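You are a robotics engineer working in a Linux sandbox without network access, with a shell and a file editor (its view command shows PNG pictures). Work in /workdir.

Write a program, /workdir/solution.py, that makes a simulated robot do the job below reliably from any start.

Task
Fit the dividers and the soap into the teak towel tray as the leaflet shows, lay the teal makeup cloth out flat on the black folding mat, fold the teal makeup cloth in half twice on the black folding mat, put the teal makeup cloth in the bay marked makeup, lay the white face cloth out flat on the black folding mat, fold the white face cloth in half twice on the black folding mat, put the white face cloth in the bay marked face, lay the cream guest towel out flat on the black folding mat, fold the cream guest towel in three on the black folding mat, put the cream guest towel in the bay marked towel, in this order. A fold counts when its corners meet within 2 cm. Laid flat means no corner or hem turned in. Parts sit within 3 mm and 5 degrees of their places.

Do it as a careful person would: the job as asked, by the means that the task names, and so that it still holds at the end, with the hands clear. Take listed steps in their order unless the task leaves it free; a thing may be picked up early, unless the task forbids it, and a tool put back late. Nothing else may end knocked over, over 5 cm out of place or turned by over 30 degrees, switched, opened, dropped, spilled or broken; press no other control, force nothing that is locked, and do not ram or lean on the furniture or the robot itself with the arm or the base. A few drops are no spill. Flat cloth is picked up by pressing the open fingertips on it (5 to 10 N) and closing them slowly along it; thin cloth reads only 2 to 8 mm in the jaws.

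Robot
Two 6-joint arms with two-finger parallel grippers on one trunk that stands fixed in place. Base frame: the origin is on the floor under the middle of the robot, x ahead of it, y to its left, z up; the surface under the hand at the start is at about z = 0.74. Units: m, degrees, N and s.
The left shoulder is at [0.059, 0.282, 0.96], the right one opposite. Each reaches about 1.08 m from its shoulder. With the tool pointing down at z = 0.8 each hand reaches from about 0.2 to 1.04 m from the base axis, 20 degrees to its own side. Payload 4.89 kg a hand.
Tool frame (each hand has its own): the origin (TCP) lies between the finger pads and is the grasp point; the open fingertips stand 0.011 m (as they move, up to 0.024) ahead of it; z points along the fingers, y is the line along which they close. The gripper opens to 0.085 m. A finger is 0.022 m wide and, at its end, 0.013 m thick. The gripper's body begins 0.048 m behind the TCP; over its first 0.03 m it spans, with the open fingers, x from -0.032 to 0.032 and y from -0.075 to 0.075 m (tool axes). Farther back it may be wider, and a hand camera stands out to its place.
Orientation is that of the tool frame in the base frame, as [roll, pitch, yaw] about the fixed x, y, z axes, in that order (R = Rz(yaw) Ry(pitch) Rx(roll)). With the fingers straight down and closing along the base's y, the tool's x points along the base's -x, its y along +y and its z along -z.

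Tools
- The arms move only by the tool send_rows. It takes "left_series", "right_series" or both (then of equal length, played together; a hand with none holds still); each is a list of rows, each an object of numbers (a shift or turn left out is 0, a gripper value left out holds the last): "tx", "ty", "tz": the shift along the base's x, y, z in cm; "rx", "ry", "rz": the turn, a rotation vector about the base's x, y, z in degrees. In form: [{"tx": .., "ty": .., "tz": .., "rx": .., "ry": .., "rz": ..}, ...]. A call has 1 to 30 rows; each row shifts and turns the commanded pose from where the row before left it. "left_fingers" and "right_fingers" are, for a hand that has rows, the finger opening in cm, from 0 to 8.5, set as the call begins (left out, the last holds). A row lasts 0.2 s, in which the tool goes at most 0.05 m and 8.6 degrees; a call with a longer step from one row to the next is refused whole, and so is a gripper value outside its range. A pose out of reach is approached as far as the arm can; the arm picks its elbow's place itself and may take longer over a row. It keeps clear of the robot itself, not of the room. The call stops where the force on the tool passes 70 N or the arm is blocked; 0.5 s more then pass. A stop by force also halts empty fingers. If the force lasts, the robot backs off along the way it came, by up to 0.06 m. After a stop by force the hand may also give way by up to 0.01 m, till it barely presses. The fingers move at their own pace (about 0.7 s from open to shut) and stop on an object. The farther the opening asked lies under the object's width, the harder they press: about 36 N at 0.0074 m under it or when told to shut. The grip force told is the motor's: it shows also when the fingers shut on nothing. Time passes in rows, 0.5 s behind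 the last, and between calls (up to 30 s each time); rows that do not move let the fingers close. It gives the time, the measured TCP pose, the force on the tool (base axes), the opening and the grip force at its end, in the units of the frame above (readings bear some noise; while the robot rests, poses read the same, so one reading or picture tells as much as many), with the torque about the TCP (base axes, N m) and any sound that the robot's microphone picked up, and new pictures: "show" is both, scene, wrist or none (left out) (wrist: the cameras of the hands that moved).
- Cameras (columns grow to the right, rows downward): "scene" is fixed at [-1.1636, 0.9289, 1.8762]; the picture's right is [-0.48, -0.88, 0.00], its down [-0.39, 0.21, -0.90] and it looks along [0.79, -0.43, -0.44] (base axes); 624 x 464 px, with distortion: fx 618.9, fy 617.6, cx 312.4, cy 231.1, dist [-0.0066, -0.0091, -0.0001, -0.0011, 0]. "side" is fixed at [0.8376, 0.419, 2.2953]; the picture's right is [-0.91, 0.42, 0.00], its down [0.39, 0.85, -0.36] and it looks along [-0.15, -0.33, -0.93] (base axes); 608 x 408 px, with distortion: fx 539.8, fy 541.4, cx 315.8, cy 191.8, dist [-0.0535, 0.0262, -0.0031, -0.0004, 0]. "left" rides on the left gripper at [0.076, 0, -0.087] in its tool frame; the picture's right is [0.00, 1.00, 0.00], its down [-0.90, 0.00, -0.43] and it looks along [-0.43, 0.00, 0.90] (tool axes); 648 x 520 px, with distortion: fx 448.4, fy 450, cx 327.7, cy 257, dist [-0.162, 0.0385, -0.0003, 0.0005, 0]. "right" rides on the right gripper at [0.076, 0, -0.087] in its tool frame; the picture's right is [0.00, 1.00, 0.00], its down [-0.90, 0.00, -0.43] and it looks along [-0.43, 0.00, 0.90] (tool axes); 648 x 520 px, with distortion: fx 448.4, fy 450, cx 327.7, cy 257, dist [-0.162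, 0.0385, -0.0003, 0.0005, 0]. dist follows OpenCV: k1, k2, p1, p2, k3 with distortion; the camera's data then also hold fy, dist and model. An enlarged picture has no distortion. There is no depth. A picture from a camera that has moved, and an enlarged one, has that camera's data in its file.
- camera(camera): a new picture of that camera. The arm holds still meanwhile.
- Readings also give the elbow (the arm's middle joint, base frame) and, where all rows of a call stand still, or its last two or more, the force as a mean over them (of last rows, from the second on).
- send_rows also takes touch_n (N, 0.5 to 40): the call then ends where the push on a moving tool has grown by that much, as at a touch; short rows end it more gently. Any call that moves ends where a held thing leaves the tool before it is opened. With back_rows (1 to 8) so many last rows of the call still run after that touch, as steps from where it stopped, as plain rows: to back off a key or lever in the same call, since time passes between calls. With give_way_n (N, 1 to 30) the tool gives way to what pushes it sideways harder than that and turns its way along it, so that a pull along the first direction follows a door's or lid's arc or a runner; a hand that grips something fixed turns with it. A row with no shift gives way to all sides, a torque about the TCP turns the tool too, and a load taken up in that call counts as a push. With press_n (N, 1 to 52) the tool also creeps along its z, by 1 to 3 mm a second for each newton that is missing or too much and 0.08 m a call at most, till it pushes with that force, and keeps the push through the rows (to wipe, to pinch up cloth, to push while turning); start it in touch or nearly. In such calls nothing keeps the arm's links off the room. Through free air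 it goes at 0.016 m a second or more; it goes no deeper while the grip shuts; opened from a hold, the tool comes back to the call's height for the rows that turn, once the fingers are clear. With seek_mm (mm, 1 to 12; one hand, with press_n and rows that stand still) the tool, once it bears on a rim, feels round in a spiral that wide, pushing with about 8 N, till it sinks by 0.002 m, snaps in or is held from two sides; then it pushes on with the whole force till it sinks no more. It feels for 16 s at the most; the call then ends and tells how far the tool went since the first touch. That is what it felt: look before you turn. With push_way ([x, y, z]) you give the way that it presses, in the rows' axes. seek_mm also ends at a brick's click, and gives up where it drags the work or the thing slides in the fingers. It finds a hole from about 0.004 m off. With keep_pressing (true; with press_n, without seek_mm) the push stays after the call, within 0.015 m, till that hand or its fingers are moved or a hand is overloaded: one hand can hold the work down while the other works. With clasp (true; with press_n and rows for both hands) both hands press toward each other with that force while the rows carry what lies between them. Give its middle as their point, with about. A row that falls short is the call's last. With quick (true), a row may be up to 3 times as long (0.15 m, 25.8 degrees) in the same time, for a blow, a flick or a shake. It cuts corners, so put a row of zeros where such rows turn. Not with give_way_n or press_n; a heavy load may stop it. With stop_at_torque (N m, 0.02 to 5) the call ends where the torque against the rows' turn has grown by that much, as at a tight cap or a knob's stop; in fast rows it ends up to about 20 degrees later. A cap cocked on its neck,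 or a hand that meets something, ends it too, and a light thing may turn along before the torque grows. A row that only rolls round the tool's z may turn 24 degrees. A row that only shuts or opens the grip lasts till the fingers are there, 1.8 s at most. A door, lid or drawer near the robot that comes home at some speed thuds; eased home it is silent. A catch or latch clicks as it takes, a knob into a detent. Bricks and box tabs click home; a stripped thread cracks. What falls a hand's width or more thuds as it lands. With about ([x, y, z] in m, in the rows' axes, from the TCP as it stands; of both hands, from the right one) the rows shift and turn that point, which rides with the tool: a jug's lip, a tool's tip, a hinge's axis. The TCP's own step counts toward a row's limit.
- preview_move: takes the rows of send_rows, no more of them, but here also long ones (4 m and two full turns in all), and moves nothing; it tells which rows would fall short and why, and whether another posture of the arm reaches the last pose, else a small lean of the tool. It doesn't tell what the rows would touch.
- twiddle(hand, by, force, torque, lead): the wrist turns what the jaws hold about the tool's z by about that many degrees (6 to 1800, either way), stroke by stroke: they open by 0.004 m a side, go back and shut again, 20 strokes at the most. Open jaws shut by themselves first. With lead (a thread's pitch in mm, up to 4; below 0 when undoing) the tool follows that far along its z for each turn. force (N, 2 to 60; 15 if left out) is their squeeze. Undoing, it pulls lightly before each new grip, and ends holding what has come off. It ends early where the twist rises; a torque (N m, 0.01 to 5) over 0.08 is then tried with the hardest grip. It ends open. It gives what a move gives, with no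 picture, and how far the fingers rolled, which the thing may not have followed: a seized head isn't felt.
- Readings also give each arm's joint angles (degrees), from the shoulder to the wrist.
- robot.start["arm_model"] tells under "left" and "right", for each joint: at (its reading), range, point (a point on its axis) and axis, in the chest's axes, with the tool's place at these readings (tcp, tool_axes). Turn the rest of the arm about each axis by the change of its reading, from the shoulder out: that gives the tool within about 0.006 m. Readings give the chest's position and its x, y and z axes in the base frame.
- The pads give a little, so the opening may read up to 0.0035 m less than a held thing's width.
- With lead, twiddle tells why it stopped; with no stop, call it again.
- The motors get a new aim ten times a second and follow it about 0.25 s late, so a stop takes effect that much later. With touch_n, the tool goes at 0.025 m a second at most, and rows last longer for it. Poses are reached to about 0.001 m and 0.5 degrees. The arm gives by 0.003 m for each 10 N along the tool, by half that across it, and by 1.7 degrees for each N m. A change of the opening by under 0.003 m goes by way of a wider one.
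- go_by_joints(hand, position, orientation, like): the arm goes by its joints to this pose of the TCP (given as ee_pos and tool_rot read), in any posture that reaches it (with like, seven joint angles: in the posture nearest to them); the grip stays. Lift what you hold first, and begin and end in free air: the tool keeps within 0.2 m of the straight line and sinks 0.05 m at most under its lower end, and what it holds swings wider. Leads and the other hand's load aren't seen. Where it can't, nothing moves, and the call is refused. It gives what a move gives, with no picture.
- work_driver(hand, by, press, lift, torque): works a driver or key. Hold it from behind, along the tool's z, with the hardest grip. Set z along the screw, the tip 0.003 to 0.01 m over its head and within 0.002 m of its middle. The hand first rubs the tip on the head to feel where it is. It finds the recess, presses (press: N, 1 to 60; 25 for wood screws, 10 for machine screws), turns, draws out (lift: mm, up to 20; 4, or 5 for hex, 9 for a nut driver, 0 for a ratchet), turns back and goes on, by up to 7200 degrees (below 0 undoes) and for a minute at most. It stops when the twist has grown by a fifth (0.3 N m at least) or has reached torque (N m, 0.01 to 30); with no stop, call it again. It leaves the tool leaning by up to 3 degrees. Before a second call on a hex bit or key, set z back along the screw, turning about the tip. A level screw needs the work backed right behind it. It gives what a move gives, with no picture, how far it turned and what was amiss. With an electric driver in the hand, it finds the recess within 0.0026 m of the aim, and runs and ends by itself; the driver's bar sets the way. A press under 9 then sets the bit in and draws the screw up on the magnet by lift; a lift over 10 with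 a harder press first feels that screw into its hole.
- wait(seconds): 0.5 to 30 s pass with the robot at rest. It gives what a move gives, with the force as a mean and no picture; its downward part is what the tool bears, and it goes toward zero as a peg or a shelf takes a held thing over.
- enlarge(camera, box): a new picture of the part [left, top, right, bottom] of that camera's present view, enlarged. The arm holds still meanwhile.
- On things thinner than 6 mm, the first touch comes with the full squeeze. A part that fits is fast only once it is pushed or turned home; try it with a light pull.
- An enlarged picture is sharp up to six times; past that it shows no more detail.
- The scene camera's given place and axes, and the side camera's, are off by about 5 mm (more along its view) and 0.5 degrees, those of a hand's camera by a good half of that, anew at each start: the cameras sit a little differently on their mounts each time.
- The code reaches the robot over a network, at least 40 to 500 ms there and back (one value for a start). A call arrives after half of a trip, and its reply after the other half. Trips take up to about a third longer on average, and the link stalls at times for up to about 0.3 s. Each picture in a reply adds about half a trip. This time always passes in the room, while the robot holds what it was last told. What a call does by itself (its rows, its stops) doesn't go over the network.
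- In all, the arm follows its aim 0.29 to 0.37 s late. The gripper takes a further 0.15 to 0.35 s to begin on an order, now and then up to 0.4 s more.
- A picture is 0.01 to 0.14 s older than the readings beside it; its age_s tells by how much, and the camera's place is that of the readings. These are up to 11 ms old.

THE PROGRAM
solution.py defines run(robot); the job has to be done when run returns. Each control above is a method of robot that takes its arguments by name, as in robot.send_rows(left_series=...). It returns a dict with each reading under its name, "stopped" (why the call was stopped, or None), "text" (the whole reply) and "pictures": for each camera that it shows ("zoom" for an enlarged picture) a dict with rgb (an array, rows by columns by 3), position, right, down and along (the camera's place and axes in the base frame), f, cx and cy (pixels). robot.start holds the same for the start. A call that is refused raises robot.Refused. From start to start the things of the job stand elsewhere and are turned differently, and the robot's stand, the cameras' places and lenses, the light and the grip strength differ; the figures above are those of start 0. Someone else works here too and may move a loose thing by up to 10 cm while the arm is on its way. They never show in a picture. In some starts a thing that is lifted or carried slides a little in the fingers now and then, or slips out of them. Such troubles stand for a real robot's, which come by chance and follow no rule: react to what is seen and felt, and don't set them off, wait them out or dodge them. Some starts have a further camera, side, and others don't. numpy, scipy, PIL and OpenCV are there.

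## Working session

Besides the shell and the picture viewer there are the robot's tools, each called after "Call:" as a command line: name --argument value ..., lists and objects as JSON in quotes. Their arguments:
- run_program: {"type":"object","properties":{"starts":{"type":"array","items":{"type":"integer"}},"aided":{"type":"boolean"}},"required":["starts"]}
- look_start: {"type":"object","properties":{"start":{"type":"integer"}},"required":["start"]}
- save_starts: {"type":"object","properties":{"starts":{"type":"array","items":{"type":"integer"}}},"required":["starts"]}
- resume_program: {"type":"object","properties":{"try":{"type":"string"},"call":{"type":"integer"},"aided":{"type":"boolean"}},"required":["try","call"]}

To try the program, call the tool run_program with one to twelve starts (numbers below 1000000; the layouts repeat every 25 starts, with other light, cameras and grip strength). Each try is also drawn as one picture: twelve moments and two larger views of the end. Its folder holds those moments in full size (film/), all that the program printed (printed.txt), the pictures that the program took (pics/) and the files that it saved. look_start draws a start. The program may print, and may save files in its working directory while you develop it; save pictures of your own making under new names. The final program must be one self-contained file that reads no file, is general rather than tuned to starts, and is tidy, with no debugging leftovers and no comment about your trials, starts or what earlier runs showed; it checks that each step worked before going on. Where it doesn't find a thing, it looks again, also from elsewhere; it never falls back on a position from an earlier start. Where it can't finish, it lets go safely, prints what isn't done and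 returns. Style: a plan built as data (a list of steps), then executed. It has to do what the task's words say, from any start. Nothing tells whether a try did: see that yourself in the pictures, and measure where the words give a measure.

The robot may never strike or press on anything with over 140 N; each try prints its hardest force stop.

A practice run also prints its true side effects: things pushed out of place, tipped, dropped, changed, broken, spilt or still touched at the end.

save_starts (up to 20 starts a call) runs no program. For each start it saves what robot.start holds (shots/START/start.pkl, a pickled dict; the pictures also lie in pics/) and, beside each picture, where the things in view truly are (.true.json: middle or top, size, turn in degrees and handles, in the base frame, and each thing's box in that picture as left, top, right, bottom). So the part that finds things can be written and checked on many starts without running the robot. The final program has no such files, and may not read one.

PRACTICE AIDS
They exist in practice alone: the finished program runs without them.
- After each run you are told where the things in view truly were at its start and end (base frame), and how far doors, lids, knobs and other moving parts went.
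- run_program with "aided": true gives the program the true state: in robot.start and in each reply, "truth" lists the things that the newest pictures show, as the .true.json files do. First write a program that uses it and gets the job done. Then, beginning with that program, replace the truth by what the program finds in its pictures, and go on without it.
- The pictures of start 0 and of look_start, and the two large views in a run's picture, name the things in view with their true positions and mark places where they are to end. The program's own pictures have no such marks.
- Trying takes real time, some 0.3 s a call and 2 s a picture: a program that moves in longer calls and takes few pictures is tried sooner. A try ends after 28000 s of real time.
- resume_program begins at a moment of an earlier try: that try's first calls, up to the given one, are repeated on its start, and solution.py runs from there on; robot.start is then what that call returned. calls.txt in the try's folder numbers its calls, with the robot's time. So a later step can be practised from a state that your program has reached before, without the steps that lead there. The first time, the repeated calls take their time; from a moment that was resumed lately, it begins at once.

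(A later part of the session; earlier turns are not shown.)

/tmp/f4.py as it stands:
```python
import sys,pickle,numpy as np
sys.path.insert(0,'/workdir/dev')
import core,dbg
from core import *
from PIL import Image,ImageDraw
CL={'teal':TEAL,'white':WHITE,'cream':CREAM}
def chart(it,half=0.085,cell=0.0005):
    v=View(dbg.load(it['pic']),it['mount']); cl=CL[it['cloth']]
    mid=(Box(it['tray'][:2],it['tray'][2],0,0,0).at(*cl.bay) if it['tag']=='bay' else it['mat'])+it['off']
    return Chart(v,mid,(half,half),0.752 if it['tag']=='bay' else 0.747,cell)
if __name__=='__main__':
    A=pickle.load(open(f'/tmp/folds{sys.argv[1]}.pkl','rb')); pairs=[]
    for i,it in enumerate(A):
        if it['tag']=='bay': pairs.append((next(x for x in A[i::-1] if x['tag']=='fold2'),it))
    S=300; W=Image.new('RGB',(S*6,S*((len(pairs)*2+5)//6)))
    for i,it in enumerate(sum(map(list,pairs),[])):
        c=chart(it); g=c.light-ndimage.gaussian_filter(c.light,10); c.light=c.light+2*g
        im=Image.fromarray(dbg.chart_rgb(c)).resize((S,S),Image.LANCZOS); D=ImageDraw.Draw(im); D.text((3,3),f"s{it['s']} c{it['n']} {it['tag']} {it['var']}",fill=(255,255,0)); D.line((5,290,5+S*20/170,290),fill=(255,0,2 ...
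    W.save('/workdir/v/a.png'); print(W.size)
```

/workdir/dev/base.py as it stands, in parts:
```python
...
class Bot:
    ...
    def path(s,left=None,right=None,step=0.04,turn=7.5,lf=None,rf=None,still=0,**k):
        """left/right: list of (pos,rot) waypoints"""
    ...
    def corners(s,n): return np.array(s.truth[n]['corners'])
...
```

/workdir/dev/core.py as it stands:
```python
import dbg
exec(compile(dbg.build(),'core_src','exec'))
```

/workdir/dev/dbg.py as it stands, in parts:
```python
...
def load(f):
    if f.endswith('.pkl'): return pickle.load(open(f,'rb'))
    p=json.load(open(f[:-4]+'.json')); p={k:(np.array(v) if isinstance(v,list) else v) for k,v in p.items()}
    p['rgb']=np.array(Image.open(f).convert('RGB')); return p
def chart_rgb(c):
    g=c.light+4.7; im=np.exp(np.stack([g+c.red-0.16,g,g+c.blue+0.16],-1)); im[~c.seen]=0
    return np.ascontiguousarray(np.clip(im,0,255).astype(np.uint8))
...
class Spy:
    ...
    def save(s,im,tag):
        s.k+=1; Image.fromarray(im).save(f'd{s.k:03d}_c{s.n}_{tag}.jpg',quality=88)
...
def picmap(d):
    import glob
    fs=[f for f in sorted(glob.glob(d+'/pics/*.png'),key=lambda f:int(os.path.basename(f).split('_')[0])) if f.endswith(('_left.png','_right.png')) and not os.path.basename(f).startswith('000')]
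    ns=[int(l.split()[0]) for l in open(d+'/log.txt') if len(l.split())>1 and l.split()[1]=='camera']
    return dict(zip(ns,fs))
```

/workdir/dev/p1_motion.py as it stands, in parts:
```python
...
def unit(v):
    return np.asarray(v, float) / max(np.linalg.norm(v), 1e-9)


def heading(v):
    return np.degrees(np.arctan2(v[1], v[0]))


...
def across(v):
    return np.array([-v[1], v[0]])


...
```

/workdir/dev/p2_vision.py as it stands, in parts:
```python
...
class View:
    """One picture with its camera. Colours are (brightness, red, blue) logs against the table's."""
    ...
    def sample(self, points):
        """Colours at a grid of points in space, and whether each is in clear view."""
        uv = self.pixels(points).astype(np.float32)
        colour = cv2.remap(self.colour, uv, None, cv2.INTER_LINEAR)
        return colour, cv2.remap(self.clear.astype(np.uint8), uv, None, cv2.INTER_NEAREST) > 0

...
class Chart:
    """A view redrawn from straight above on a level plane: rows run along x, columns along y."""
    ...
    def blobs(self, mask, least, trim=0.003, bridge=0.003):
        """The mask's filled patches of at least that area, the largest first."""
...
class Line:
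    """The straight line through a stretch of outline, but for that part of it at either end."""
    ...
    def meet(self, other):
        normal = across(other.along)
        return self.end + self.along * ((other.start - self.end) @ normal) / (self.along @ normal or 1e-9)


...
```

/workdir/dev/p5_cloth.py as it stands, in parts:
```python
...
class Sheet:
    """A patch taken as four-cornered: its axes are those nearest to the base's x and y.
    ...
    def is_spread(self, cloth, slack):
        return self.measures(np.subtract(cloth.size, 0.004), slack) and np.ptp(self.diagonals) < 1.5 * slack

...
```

View /workdir/v/a.png

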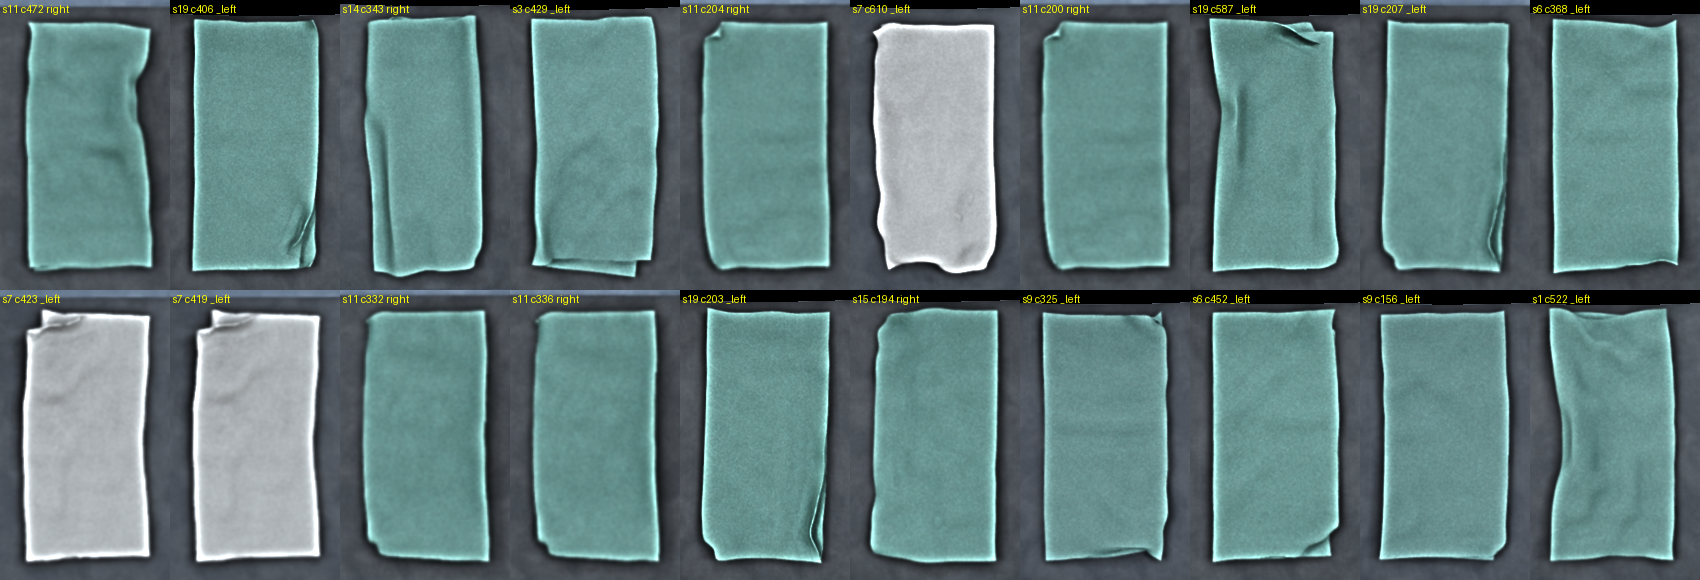

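```bash
cd /workdir; cat > /tmp/f7.py <<'E'
import sys,glob,re,numpy as np
S=lambda d:int(d.split('start')[-1].split('_')[0])
def arrs(l): return [np.array([float(x) for x in a.split()]) for a in re.findall(r'\[([^\]]*)\]',l)]
rows=[]
for d in sorted(glob.glob(f'/workdir/runs/{sys.argv[1]}_*'),key=S):
    last=None;n=0;hist=[]
    for l in open(d+'/log.txt'):
        w=l.split()
        if w and w[0].isdigit(): n=int(w[0])
        if l.startswith('# CLOTH'): hist=[]
        if l.startswith('# STATE'): last=(n,float(w[3]),arrs(l)); hist.append(w[2][0])
        if l.startswith('# ONCE') and last:
            a=arrs(l); e=float(l.split(']')[4].split()[0])
            rows.append((last[2][3].max(),f"s{S(d)} c{last[0]} {''.join(hist[1:]):14s} area {last[1]} sides {np.round(last[2][0])} dents {last[2][2].max():.0f} blunt {np.round(last[2][3])} -> {np.round(a[3])} edge {1000*e:.0f}")); last=None
for r in sorted(rows): print(r[1].replace('. ',' ').replace('.]',']'))
E
python /tmp/f7.py 022
```

```text
s14 c398 wwww           area 0.972 sides [245 248 248 241] dents 6 blunt [1 3 3 3] -> [0 1 4 6] edge 0
s9 c639 dww            area 0.965 sides [243 246 246 244] dents 4 blunt [1 3 2 2] -> [3 3 1 1] edge 0
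s19 c190 dswwwww        area 0.95 sides [243 246 245 237] dents 7 blunt [0 3 3 2] -> [ 2  2  1 14] edge 17
s11 c499 ww             area 0.976 sides [245 242 251 247] dents 5 blunt [1 1 2 3] -> [4 2 9 3] edge 2
s1 c613 ppwwww         area 0.96 sides [244 239 247 247] dents 4 blunt [2 3 3 3] -> [1 5 1 0] edge 0
s1 c507 fppppww        area 0.954 sides [244 238 242 248] dents 5 blunt [3 2 1 4] -> [3 6 4 1] edge 10
s3 c416 ppdppww        area 0.971 sides [245 246 245 245] dents 4 blunt [3 4 1 4] -> [18  9  2  0] edge 15
s14 c212 dpppwswwww     area 0.955 sides [239 240 245 251] dents 5 blunt [4 2 2 4] -> [2 1 3 5] edge 1
s7 c133 dpw            area 0.943 sides [245 238 244 242] dents 4 blunt [3 1 0 4] -> [0 1 4 1] edge 0
s3 c535 wwwwdppsw      area 0.95 sides [240 243 248 241] dents 5 blunt [0 1 2 4] -> [10  6  4  3] edge 8
s4 c490 dpw            area 0.97 sides [248 246 245 244] dents 4 blunt [2 3 3 4] -> [1 2 4 6] edge 0
s2 c205 dppwwww        area 0.976 sides [245 249 247 244] dents 4 blunt [5 2 4 1] -> [1 1 4 3] edge 1
s4 c133 dpw            area 0.951 sides [240 241 245 245] dents 10 blunt [5 0 1 4] -> [2 2 1 4] edge 0
s14 c328 pppppww        area 0.956 sides [242 241 250 241] dents 6 blunt [5 4 3 3] -> [10  3  8  7] edge 20
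s1 c370 ppppwww        area 0.953 sides [240 249 242 242] dents 5 blunt [2 5 4 2] -> [3 5 1 1] edge 0
s15 c287 dwpw           area 0.96 sides [243 244 247 242] dents 3 blunt [0 3 2 5] -> [2 2 7 6] edge 0
s0 c212 dswpwwww       area 0.956 sides [237 242 247 249] dents 9 blunt [2 2 5 5] -> [1 1 3 9] edge 0
s9 c141 dppw           area 0.948 sides [238 241 247 244] dents 7 blunt [5 2 6 1] -> [12  4  1  2] edge 0
s2 c603 pppppwwwwww    area 0.952 sides [240 247 247 238] dents 8 blunt [2 6 2 3] -> [4 3 5 9] edge 0
s14 c680 fdwppsdddppdddsppwwww area 0.961 sides [242 245 249 243] dents 4 blunt [4 2 5 6] -> [1 1 8 2] edge 0
s2 c363 ddppppww       area 0.968 sides [245 247 245 247] dents 5 blunt [6 6 1 0] -> [2 1 5 2] edge 0
s9 c547 pppdwwpwww     area 0.953 sides [245 245 244 238] dents 7 blunt [5 4 6 0] -> [8 1 2 1] edge 0
s3 c658 dswww          area 0.969 sides [247 241 246 250] dents 4 blunt [7 3 1 4] -> [8 4 4 1] edge 0
s11 c315 ppspwwww       area 0.968 sides [240 241 251 250] dents 8 blunt [7 1 8 5] -> [ 2  3  8 15] edge 4
s15 c674 pppwwww        area 0.964 sides [242 246 244 248] dents 5 blunt [7 2 8 3] -> [1 1 7 2] edge 0
s2 c445 ppww           area 0.952 sides [242 250 242 239] dents 5 blunt [4 8 1 1] -> [1 2 2 5] edge 0
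s4 c238 pppppw         area 0.954 sides [244 239 245 246] dents 5 blunt [3 8 1 4] -> [7 2 5 6] edge 0
s3 c302 ppwppwwwww     area 0.955 sides [237 247 247 242] dents 6 blunt [1 8 2 1] -> [ 1 10  0  1] edge 6
s0 c330 pppwww         area 0.968 sides [246 243 245 247] dents 4 blunt [8 2 3 1] -> [2 1 2 4] edge 0
s7 c595 pdwwpwpdsww    area 0.949 sides [243 236 246 247] dents 5 blunt [8 0 2 3] -> [16  0  8  5] edge 0
s11 c660 pppwwwwwww     area 0.963 sides [250 237 244 249] dents 4 blunt [4 8 4 3] -> [0 0 5 4] edge 4
s15 c442 ppdppppwwww    area 0.95 sides [242 249 237 243] dents 5 blunt [8 3 5 0] -> [3 4 8 2] edge 0
s6 c353 pswwww         area 0.965 sides [245 246 244 245] dents 3 blunt [1 3 8 2] -> [2 1 4 2] edge 1
s4 c397 Nfppwww        area 0.957 sides [242 247 246 241] dents 4 blunt [0 2 4 9] -> [0 2 4 7] edge 0
s11 c455 dpwwwwwww      area 0.949 sides [237 248 246 240] dents 5 blunt [2 9 5 2] -> [4 2 4 5] edge 3
s3 c154 dppww          area 0.951 sides [241 248 242 239] dents 7 blunt [0 3 9 1] -> [8 5 2 1] edge 0
s7 c402 pppwpwww       area 0.958 sides [243 239 244 249] dents 5 blunt [5 1 9 2] -> [ 1  1 16  5] edge 16
s1 c249 ddpppwww       area 0.963 sides [246 247 243 241] dents 5 blunt [0 9 3 2] -> [1 5 0 1] edge 0
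s6 c439 wwwwww         area 0.959 sides [244 242 245 247] dents 5 blunt [9 2 5 5] -> [10  2  1  0] edge 14
s11 c183 dppwwww        area 0.956 sides [239 243 244 249] dents 9 blunt [6 0 9 7] -> [ 3  0 16 10] edge 10
s15 c179 dppwwww        area 0.972 sides [248 243 247 247] dents 3 blunt [9 1 9 6] -> [ 3  3 13  6] edge 0
s19 c572 ppppwwwwwww    area 0.939 sides [236 239 244 247] dents 7 blunt [4 9 3 3] -> [5 6 0 1] edge 18
s15 c553 ppwwww         area 0.95 sides [243 243 243 245] dents 4 blunt [2 2 9 3] -> [0 2 9 4] edge 0
s9 c373 wpww           area 0.965 sides [243 248 246 242] dents 5 blunt [ 1  2 10  1] -> [7 3 0 1] edge 0
s9 c310 pppwppppwwww   area 0.97 sides [244 246 247 246] dents 3 blunt [ 2 10  1  5] -> [5 5 1 3] edge 7
s6 c243 dpppspwwwww    area 0.953 sides [241 236 245 250] dents 11 blunt [10  0  6  4] -> [4 5 0 2] edge 7
s7 c280 dppwwwww       area 0.977 sides [246 247 245 248] dents 4 blunt [ 1 10  2  3] -> [3 2 9 7] edge 0
s6 c568 pppwwwww       area 0.968 sides [242 246 245 247] dents 4 blunt [10  1  9  2] -> [5 1 0 2] edge 11
s19 c391 pppwwwwwwwwwww area 0.965 sides [245 250 248 242] dents 10 blunt [10  8  6  7] -> [5 6 0 0] edge 26
```

```bash
cd /workdir; cat > /tmp/f8.py <<'E'
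import sys,glob,re,numpy as np
sys.path[:0]=['/workdir/dev','/tmp']
import core,dbg
from core import *
from f4 import CL
from PIL import Image,ImageDraw
S=lambda d:int(d.split('start')[-1].split('_')[0])
def arrs(l): return [np.array([float(x) for x in a.split()]) for a in re.findall(r'\[([^\]]*)\]',l)]
rows=[]
for d in sorted(glob.glob(f'/workdir/runs/{sys.argv[1]}_*'),key=S):
    last=None;n=0;pm=dbg.picmap(d)
    for l in open(d+'/log.txt'):
        w=l.split()
        if w and w[0].isdigit(): n=int(w[0])
        if l.startswith('# CLOTH'): cur=w[2]
        elif l.startswith('# calibrated'): v=[float(x) for x in re.findall(r'-?\d+\.?\d*(?:e-?\d+)?',l)]; mat=np.array(v[:2]); mounts={'left':np.array(v[5:11])/1000,'right':np.array(v[11:17])/1000}
        if l.startswith('# STATE'): last=(n,arrs(l))
        if 'done: lay the' in l and last[1][3].max()>float(sys.argv[2]):
            f=pm[last[0]]; v=View(dbg.load(f),mounts['left' if 'left' in f else 'right']); c=Chart(v,mat,(0.24,0.36),MAT+0.002)
            b=c.blobs(CL[cur].colour(c)&c.box(mat,MAT_HALF+0.02),0.005)[0]; s=Sheet(b); k=s.blunt.argmax()
            c=Chart(v,s.corners[k]+0.03*unit(s.middle-s.corners[k]),(0.04,0.04),MAT+0.002,0.0004); g=c.light-ndimage.gaussian_filter(c.light,12); c.light=c.light+2*g
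            rows.append((s.blunt[k],f"s{S(d)} c{last[0]} {1000*s.blunt[k]:.1f}",dbg.chart_rgb(c)))
rows.sort(key=lambda r:r[0]); W=Image.new('RGB',(200*8,200*((len(rows)+7)//8)))
for i,(b,t,im) in enumerate(rows):
    im=Image.fromarray(im); ImageDraw.Draw(im).text((3,3),t,fill=(255,255,0)); W.paste(im,(i%8*200,i//8*200))
W.save('/workdir/v/a.png')
E
python /tmp/f8.py 022 5.5
```

```text
(no output)
```

View /workdir/v/a.png

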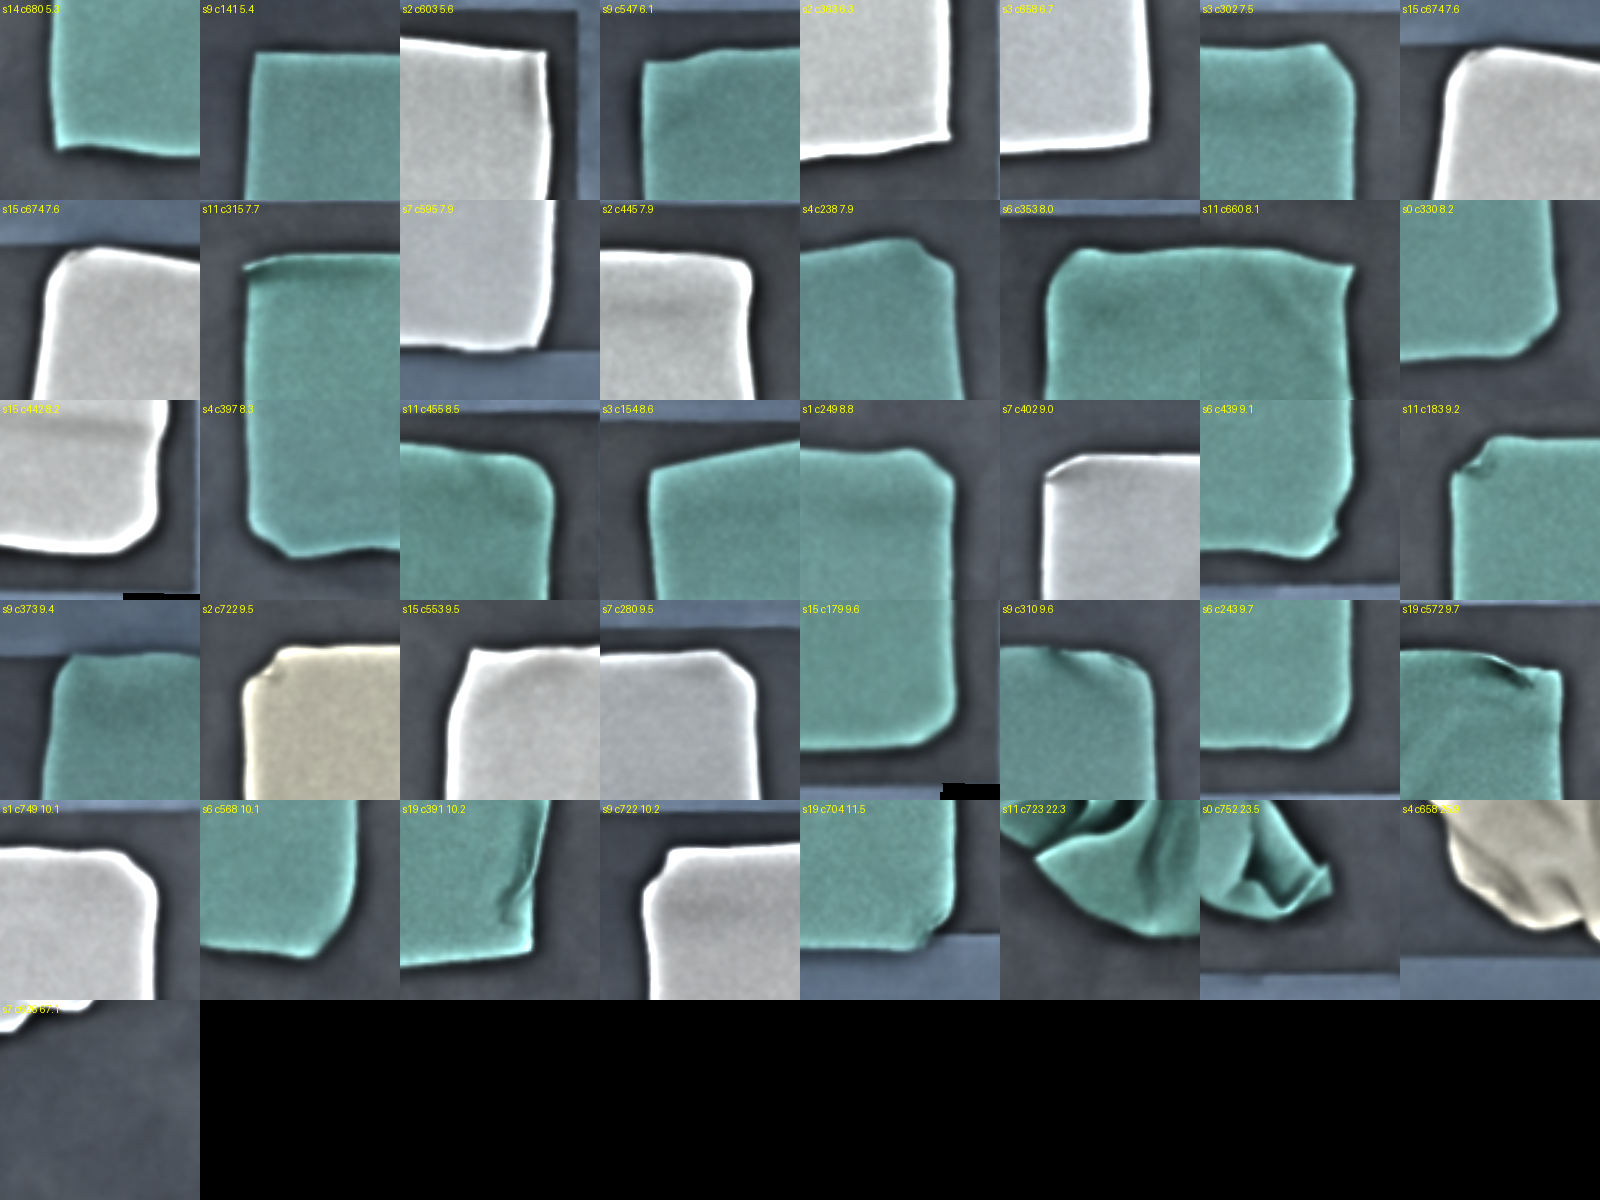

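```bash
cd /workdir; cat > /tmp/f9.py <<'E'
import sys,glob,re,pickle,numpy as np
sys.path[:0]=['/workdir/dev','/tmp']
import core,dbg
from core import *
from f4 import CL
S=lambda d:int(d.split('start')[-1].split('_')[0])
def arrs(l): return [np.array([float(x) for x in a.split()]) for a in re.findall(r'\[([-\d. e+]*)\]',l)]
out=[]
for d in sorted(glob.glob(f'/workdir/runs/{sys.argv[1]}_*'),key=S):
    prev=None;n=0;pm=dbg.picmap(d);mv=None;k=0
    for l in open(d+'/log.txt'):
        w=l.split()
        if w and w[0].isdigit(): n=int(w[0])
        if l.startswith('# CLOTH'): cur=w[2]; prev=None; mv=None; k+=1
        elif l.startswith('# calibrated'): v=[float(x) for x in re.findall(r'-?\d+\.?\d*(?:e-?\d+)?',l)]; mat=np.array(v[:2]); mounts={'left':np.array(v[5:11])/1000,'right':np.array(v[11:17])/1000}
        elif l.startswith('# plan'): plan=(w[2]=='True',w[3]=='True')
        elif l.startswith('# spread'): a=arrs(l); mv=dict(start=a[0],end=a[1],fwd=a[2],lengthwise=plan[0],flip=plan[1],angle=float(l.split('{')[0].split()[-1]))
        elif l.startswith('# STATE'):
            st=None
            if float(w[3])>0.8:
                f=pm[n]; mo=mounts['left' if 'left' in f else 'right']; v=View(dbg.load(f),mo); c=Chart(v,mat,(0.24,0.36),MAT+0.002)
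                b=c.blobs(CL[cur].colour(c)&c.box(mat,MAT_HALF+0.045),0.005)
                if b:
                    s=Sheet(b[0]); st=dict(s=S(d),n=n,k=k,cloth=cur,pic=f,mount=mo,mat=mat,corners=s.corners,blunt=s.blunt,sides=s.sides,dents=s.dents,area=float(w[3]),spread=s.is_spread(CL[cur],0.02),mid=s.middle)
                    if w[2]=='whole': out.append((prev,mv,st))
            prev=st
pickle.dump(out,open(f'/tmp/whole{sys.argv[1]}.pkl','wb')); print(len(out))
E
python /tmp/f9.py 022; cat > /tmp/f10.py <<'E'
import pickle,sys,numpy as np
from collections import Counter
A=pickle.load(open(f'/tmp/whole{sys.argv[1]}.pkl','rb'))
cls=lambda b:'ok' if b<0.0065 else 'tuck' if b<0.013 else 'big'
C=Counter();T=Counter()
ac=lambda v:np.array([-v[1],v[0]])
for prev,mv,st in A:
    if not st['spread']: C['notspread']+=1; continue
    f=mv['fwd']; lead=(st['corners']-st['mid'])@f>0; side=(st['corners']-st['mid'])@ac(f)>0
    for k in range(4): C[('flip' if mv['flip'] else 'noflip','len' if mv['lengthwise'] else 'across','lead' if lead[k] else 'tail',cls(st['blunt'][k]))]+=1
    C['all ok' if st['blunt'].max()<0.0065 else 'some']+=1
    if prev and prev['spread']:
        along=mv['end']-mv['start']; along/=np.linalg.norm(along); out=-ac(along)
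        pl=(prev['corners']-prev['mid'])@out>0; ps=((prev['corners']-prev['mid'])@ac(out)>0)^mv['flip']
        for k in range(4):
            j=[j for j in range(4) if pl[j]==lead[k] and ps[j]==side[k]]
            if j: T[('lead' if lead[k] else 'tail',cls(prev['blunt'][j[0]]),cls(st['blunt'][k]))]+=1
for k in sorted(C,key=str): print(k,C[k])
for k in sorted(T): print(k,T[k])
E
python /tmp/f10.py 022
```

```text
187
('flip', 'across', 'lead', 'big') 4
('flip', 'across', 'lead', 'ok') 232
('flip', 'across', 'lead', 'tuck') 58
('flip', 'across', 'tail', 'big') 21
('flip', 'across', 'tail', 'ok') 193
('flip', 'across', 'tail', 'tuck') 80
('flip', 'len', 'lead', 'ok') 1
('flip', 'len', 'lead', 'tuck') 1
('flip', 'len', 'tail', 'big') 1
('flip', 'len', 'tail', 'tuck') 1
all ok 38
notspread 39
some 110
('lead', 'big', 'big') 1
('lead', 'big', 'ok') 2
('lead', 'big', 'tuck') 9
('lead', 'ok', 'big') 1
('lead', 'ok', 'ok') 103
('lead', 'ok', 'tuck') 7
('lead', 'tuck', 'big') 1
('lead', 'tuck', 'ok') 25
('lead', 'tuck', 'tuck') 21
('tail', 'big', 'big') 7
('tail', 'big', 'ok') 2
('tail', 'big', 'tuck') 4
('tail', 'ok', 'big') 5
('tail', 'ok', 'ok') 102
('tail', 'ok', 'tuck') 13
('tail', 'tuck', 'big') 3
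('tail', 'tuck', 'ok') 11
('tail', 'tuck', 'tuck') 23
```

```bash
cd /workdir; cat > /tmp/f11.py <<'E'
import pickle,sys,numpy as np
sys.path[:0]=['/workdir/dev','/tmp']
import core,dbg
from core import *
from PIL import Image,ImageDraw
A=pickle.load(open(f'/tmp/whole{sys.argv[1]}.pkl','rb')); R=[]
def crop(st,k,fwd):
    v=View(dbg.load(st['pic']),st['mount']); p=st['corners'][k]; inw=st['mid']-p
    a=-fwd; b=across(a)*np.sign(across(a)@inw); a=a*np.sign(a@inw)
    g=np.mgrid[:100,:100]*0.0005-0.008; xy=p+g[0][...,None]*a+g[1][...,None]*b
    col,_=v.sample(np.dstack([xy,np.full((100,100),MAT+0.002)])); L=col[...,0]; m=np.median(L[50:,50:])
    return Image.fromarray(np.clip(170+(L-m)*330,0,255).astype(np.uint8)).convert('RGB')
for prev,mv,st in A:
    if not(st['spread'] and prev and prev['spread']): continue
    f=mv['fwd']; lead=(st['corners']-st['mid'])@f>0; side=(st['corners']-st['mid'])@across(f)>0
    out=-across(unit(mv['end']-mv['start'])); pl=(prev['corners']-prev['mid'])@out>0; ps=((prev['corners']-prev['mid'])@across(out)>0)^mv['flip']
    for k in range(4):
        j=[j for j in range(4) if pl[j]==lead[k] and ps[j]==side[k]]
        if j and 0.0065<prev['blunt'][j[0]]<0.013: R.append((not lead[k],st['blunt'][k]>0.0065,st['s'],st['n'],crop(prev,j[0],out),crop(st,k,f),prev['blunt'][j[0]],st['blunt'][k]))
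R.sort(key=lambda r:r[:4]); W=Image.new('RGB',(210*9,104*((len(R)+8)//9)),(0,0,120))
for i,r in enumerate(R):
    D=ImageDraw.Draw(r[4]); D.text((28,76),f"{'T' if r[0] else 'L'} s{r[2]} {r[3]}\n{1000*r[6]:.0f}>{1000*r[7]:.0f}",fill=(200,0,0) if r[1] else (0,90,0)); W.paste(r[4],(i%9*210,i//9*104)); W.paste(r[5],(i%9*210+100,i//9*104))
W.save('/workdir/v/a.png')
E
python /tmp/f11.py 022
```

```text
(no output)
```

View /workdir/v/a.png

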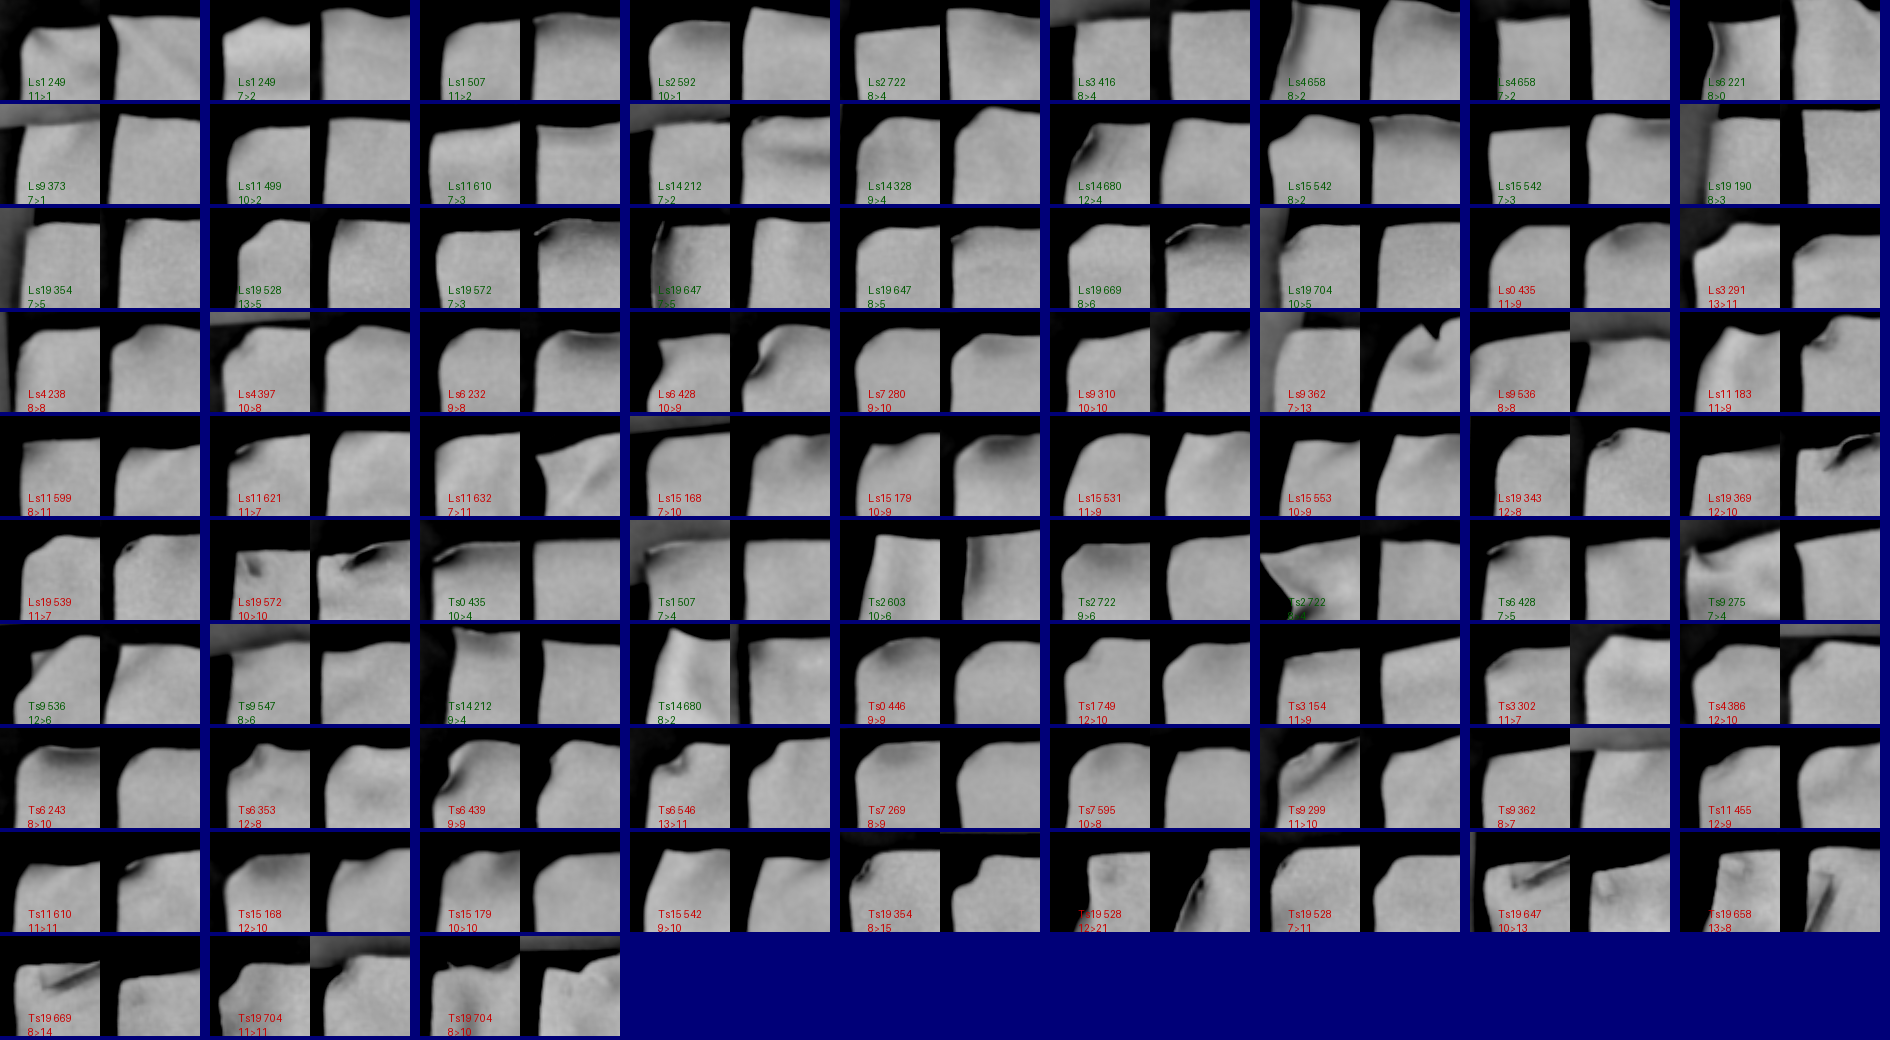

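```bash
cd /workdir; grep -n -A22 "def iron" dev/old_p5f.txt | cut -c1-170; grep -c "^# iron" runs/021_*/log.txt; grep -B1 -A12 -m1 "^# iron" runs/021_start1/log.txt | cut -c1-220; grep "^# calibrated" runs/021_start1/log.txt
```

```text
runs/021_start0/log.txt:0
runs/021_start1/log.txt:0
runs/021_start11/log.txt:0
runs/021_start14/log.txt:0
runs/021_start15/log.txt:0
runs/021_start19/log.txt:0
runs/021_start2/log.txt:0
runs/021_start3/log.txt:0
runs/021_start4/log.txt:0
runs/021_start6/log.txt:0
runs/021_start7/log.txt:0
runs/021_start9/log.txt:0
# calibrated [0.645 0.278] -0.18501735613718617 0.9054770318021201 0.20555142366379187 [array([-0.982, -2.375, -0.267, -0.024,  2.717, -3.036]), array([ 2.527, -2.762, -2.035, -0.516, -1.99 , -0.456])]
```

```bash
cd /workdir; grep -n -i "iron\|def smooth\|def tuck\|def untuck" dev/old_p5f.txt; sed -n '/def wipe/,/^    def /p;/def smooth/,/^    def /p' dev/old_p5f.txt | head -60; grep -E "^# STATE" runs/021_start1/log.txt | tail -12 | cut -c1-200
```

```text
371:    def smooth(self, sheet, corner):
381:        note("smooth", corner, V["iron"], [q[3:] for q in starts.values()])
386:        arms.stay([hand], 3, press_n=V["iron"])
387:        arms.go({hand: np.r_[end[:2], arms.aim[hand][2], end[3:]]}, speed=0.04, press_n=V["iron"])
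410:                    V["iron"] = [2.5, 6][dice.integers(2)]
413:                    self.last = "iron"
    def smooth(self, sheet, corner):
        """Pins the cloth's middle with one hand and strokes a corner outward with the other."""
        arms = self.arms
        out = unit(corner - sheet.middle)
        hand = "left" if out[1] > 0 else "right"
        pin, yaw = OTHER[hand], wrap(heading(out), 180)
        starts = paired({hand: pose(corner - 0.07 * out, MAT, yaw), pin: pose(sheet.middle - 0.06 * out, MAT, yaw)}, above=0.05)
        if not starts:
            raise Trouble("the two hands can't reach the corner")
        end = leaned(hand, shifted(starts[hand], 0.085 * out))
        note("smooth", corner, V["iron"], [q[3:] for q in starts.values()])
        starts = {h: shifted(q, z=edge_drop(q)) for h, q in starts.items()}
        arms.travel({h: shifted(q, z=0.05) for h, q in starts.items()}, fingers={h: 0 for h in HANDS})
        arms.go({h: shifted(q, z=0.004) for h, q in starts.items()}, speed=0.1)
        arms.stay([pin], 4, press_n=12, keep_pressing=True)
        arms.stay([hand], 3, press_n=V["iron"])
        arms.go({hand: np.r_[end[:2], arms.aim[hand][2], end[3:]]}, speed=0.04, press_n=V["iron"])
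        self.rise(HANDS, 0.05)

    def on_mat(self, sheet):
# STATE whole 0.777 [211.425 247.204 256.17  173.271] [326.818 296.11 ] [ 6.931 12.878 19.86  14.463] [10.685  7.509 15.302 11.015] [ -6.907 -18.434]
# STATE whole 0.887 [219.797 239.42  253.432 232.457] [339.137 328.202] [ 5.816 15.706  8.686  5.088] [ 6.222  6.534  5.294 21.198] [  1.876 -26.199]
# STATE part 0.96 [249.651 245.704 242.935 240.849] [348.855 343.442] [2.677 4.159 2.59  5.825] [4.071 7.438 5.677 2.237] [34.026 -6.639]
# STATE whole 0.962 [243.566 244.166 246.059 245.053] [339.251 352.759] [2.106 5.745 2.628 8.255] [2.38  3.737 8.602 3.676] [-14.854 -32.118]
# STATE iron 0.581 [155.232 200.287 260.463 164.507] [310.768 226.803] [18.246 17.012 31.941 22.034] [ 6.81   6.523 20.767  1.007] [-79.949 -83.509]
# STATE iron 0.604 [168.455 180.592 260.527 174.527] [300.595 245.597] [17.743 18.886 23.53  23.367] [ 6.691  7.489 16.789  2.556] [-82.903 -81.666]
# STATE part 0.588 [239.348 160.914 214.795 161.628] [298.603 256.25 ] [19.013  3.318 27.099  6.912] [ 8.83   1.446  1.774 12.523] [ 24.468 -14.608]
# STATE whole 0.924 [246.601 245.172 244.993 224.964] [339.736 340.177] [9.914 3.906 1.874 2.836] [ 0.292 17.567  2.913  4.83 ] [  5.848 -41.522]
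# STATE whole 0.958 [246.98  233.706 247.097 251.148] [351.177 340.764] [4.908 2.202 1.535 2.174] [13.457  1.363  3.234  2.947] [-16.908 -20.726]
# STATE iron 0.846 [239.575 223.816 225.457 247.338] [369.454 287.008] [7.46  7.616 3.855 4.944] [20.201  5.883  9.321  0.416] [22.451 15.552]
# STATE whole 0.933 [234.452 244.504 250.786 238.417] [327.156 356.555] [4.871 1.342 2.056 8.698] [ 5.71  12.3    2.787 11.494] [ -1.618 -27.74 ]
# STATE iron 0.376 [255.412  38.361 256.132  45.826] [242.146 275.161] [0. 0. 0. 0.] [0. 0. 0. 0.] [-47.907  -6.671]
```

```bash
cd /workdir; cat > /tmp/f12.py <<'E'
import pickle,sys,numpy as np
sys.path[:0]=['/workdir/dev','/tmp']
import core,dbg
from core import *
from f4 import CL
from PIL import Image,ImageDraw
A=pickle.load(open(f'/tmp/whole{sys.argv[1]}.pkl','rb')); R=[]
for prev,mv,st in A:
    if not st['spread']: continue
    v=View(dbg.load(st['pic']),st['mount']); c=Chart(v,st['mat'],(0.2,0.25),MAT+0.002); b=c.blobs(CL[st['cloth']].colour(c)&c.box(st['mat'],MAT_HALF+0.045),0.005)[0]; s=Sheet(b); o=b.outline
    for k in range(4):
        i=np.linalg.norm(o-s.corners[k],axis=1).argmin(); r=np.roll(o,-i,0)
        p=Line(r[-36:-12],0).meet(Line(r[12:36],0)); loc=np.linalg.norm(o-p,axis=1).min()
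        ah,be=np.roll(r,-9,0)-r,np.roll(r,9,0)-r; ang=np.roll((heading(be.T)-heading(ah.T))%360,14)[:29].min()
        inw=s.middle-s.corners[k]; a=X*np.sign(inw[0]); bb=Y*np.sign(inw[1])
        g=np.mgrid[:80,:80]*0.0005-0.006; xy=s.corners[k]+g[0][...,None]*a+g[1][...,None]*bb
        col,_=v.sample(np.dstack([xy,np.full((80,80),MAT+0.002)])); L=col[...,0]; m=np.median(L[50:,50:])
        R.append((ang,1000*loc,1000*s.blunt[k],np.clip(170+(L-m)*330,0,255).astype(np.uint8)))
pickle.dump(R,open('/tmp/corners.pkl','wb'))
print(np.histogram([r[0] for r in R],np.arange(60,170,5)))
R=[r for r in R if r[2]<13 and (r[0]>108 or r[2]>7.5)]; R.sort(key=lambda r:r[0]); print(len(R)); W=Image.new('RGB',(82*20,82*((len(R)+19)//20)),(0,0,120))
for i,r in enumerate(R):
    im=Image.fromarray(r[3]).convert('RGB'); ImageDraw.Draw(im).text((26,66),f"{r[0]:.0f} {r[1]:.0f} {r[2]:.0f}",fill=(200,0,0)); W.paste(im,(i%20*82,i//20*82))
W.save('/workdir/v/a.png')
E
python /tmp/f12.py 022
```

```text
(array([ 0,  1,  5,  4, 11, 35, 40, 77, 54, 59, 73, 55, 40, 26, 28, 24, 24,
       30,  6,  0,  0]), array([ 60,  65,  70,  75,  80,  85,  90,  95, 100, 105, 110, 115, 120,
       125, 130, 135, 140, 145, 150, 155, 160, 165]))
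300
```

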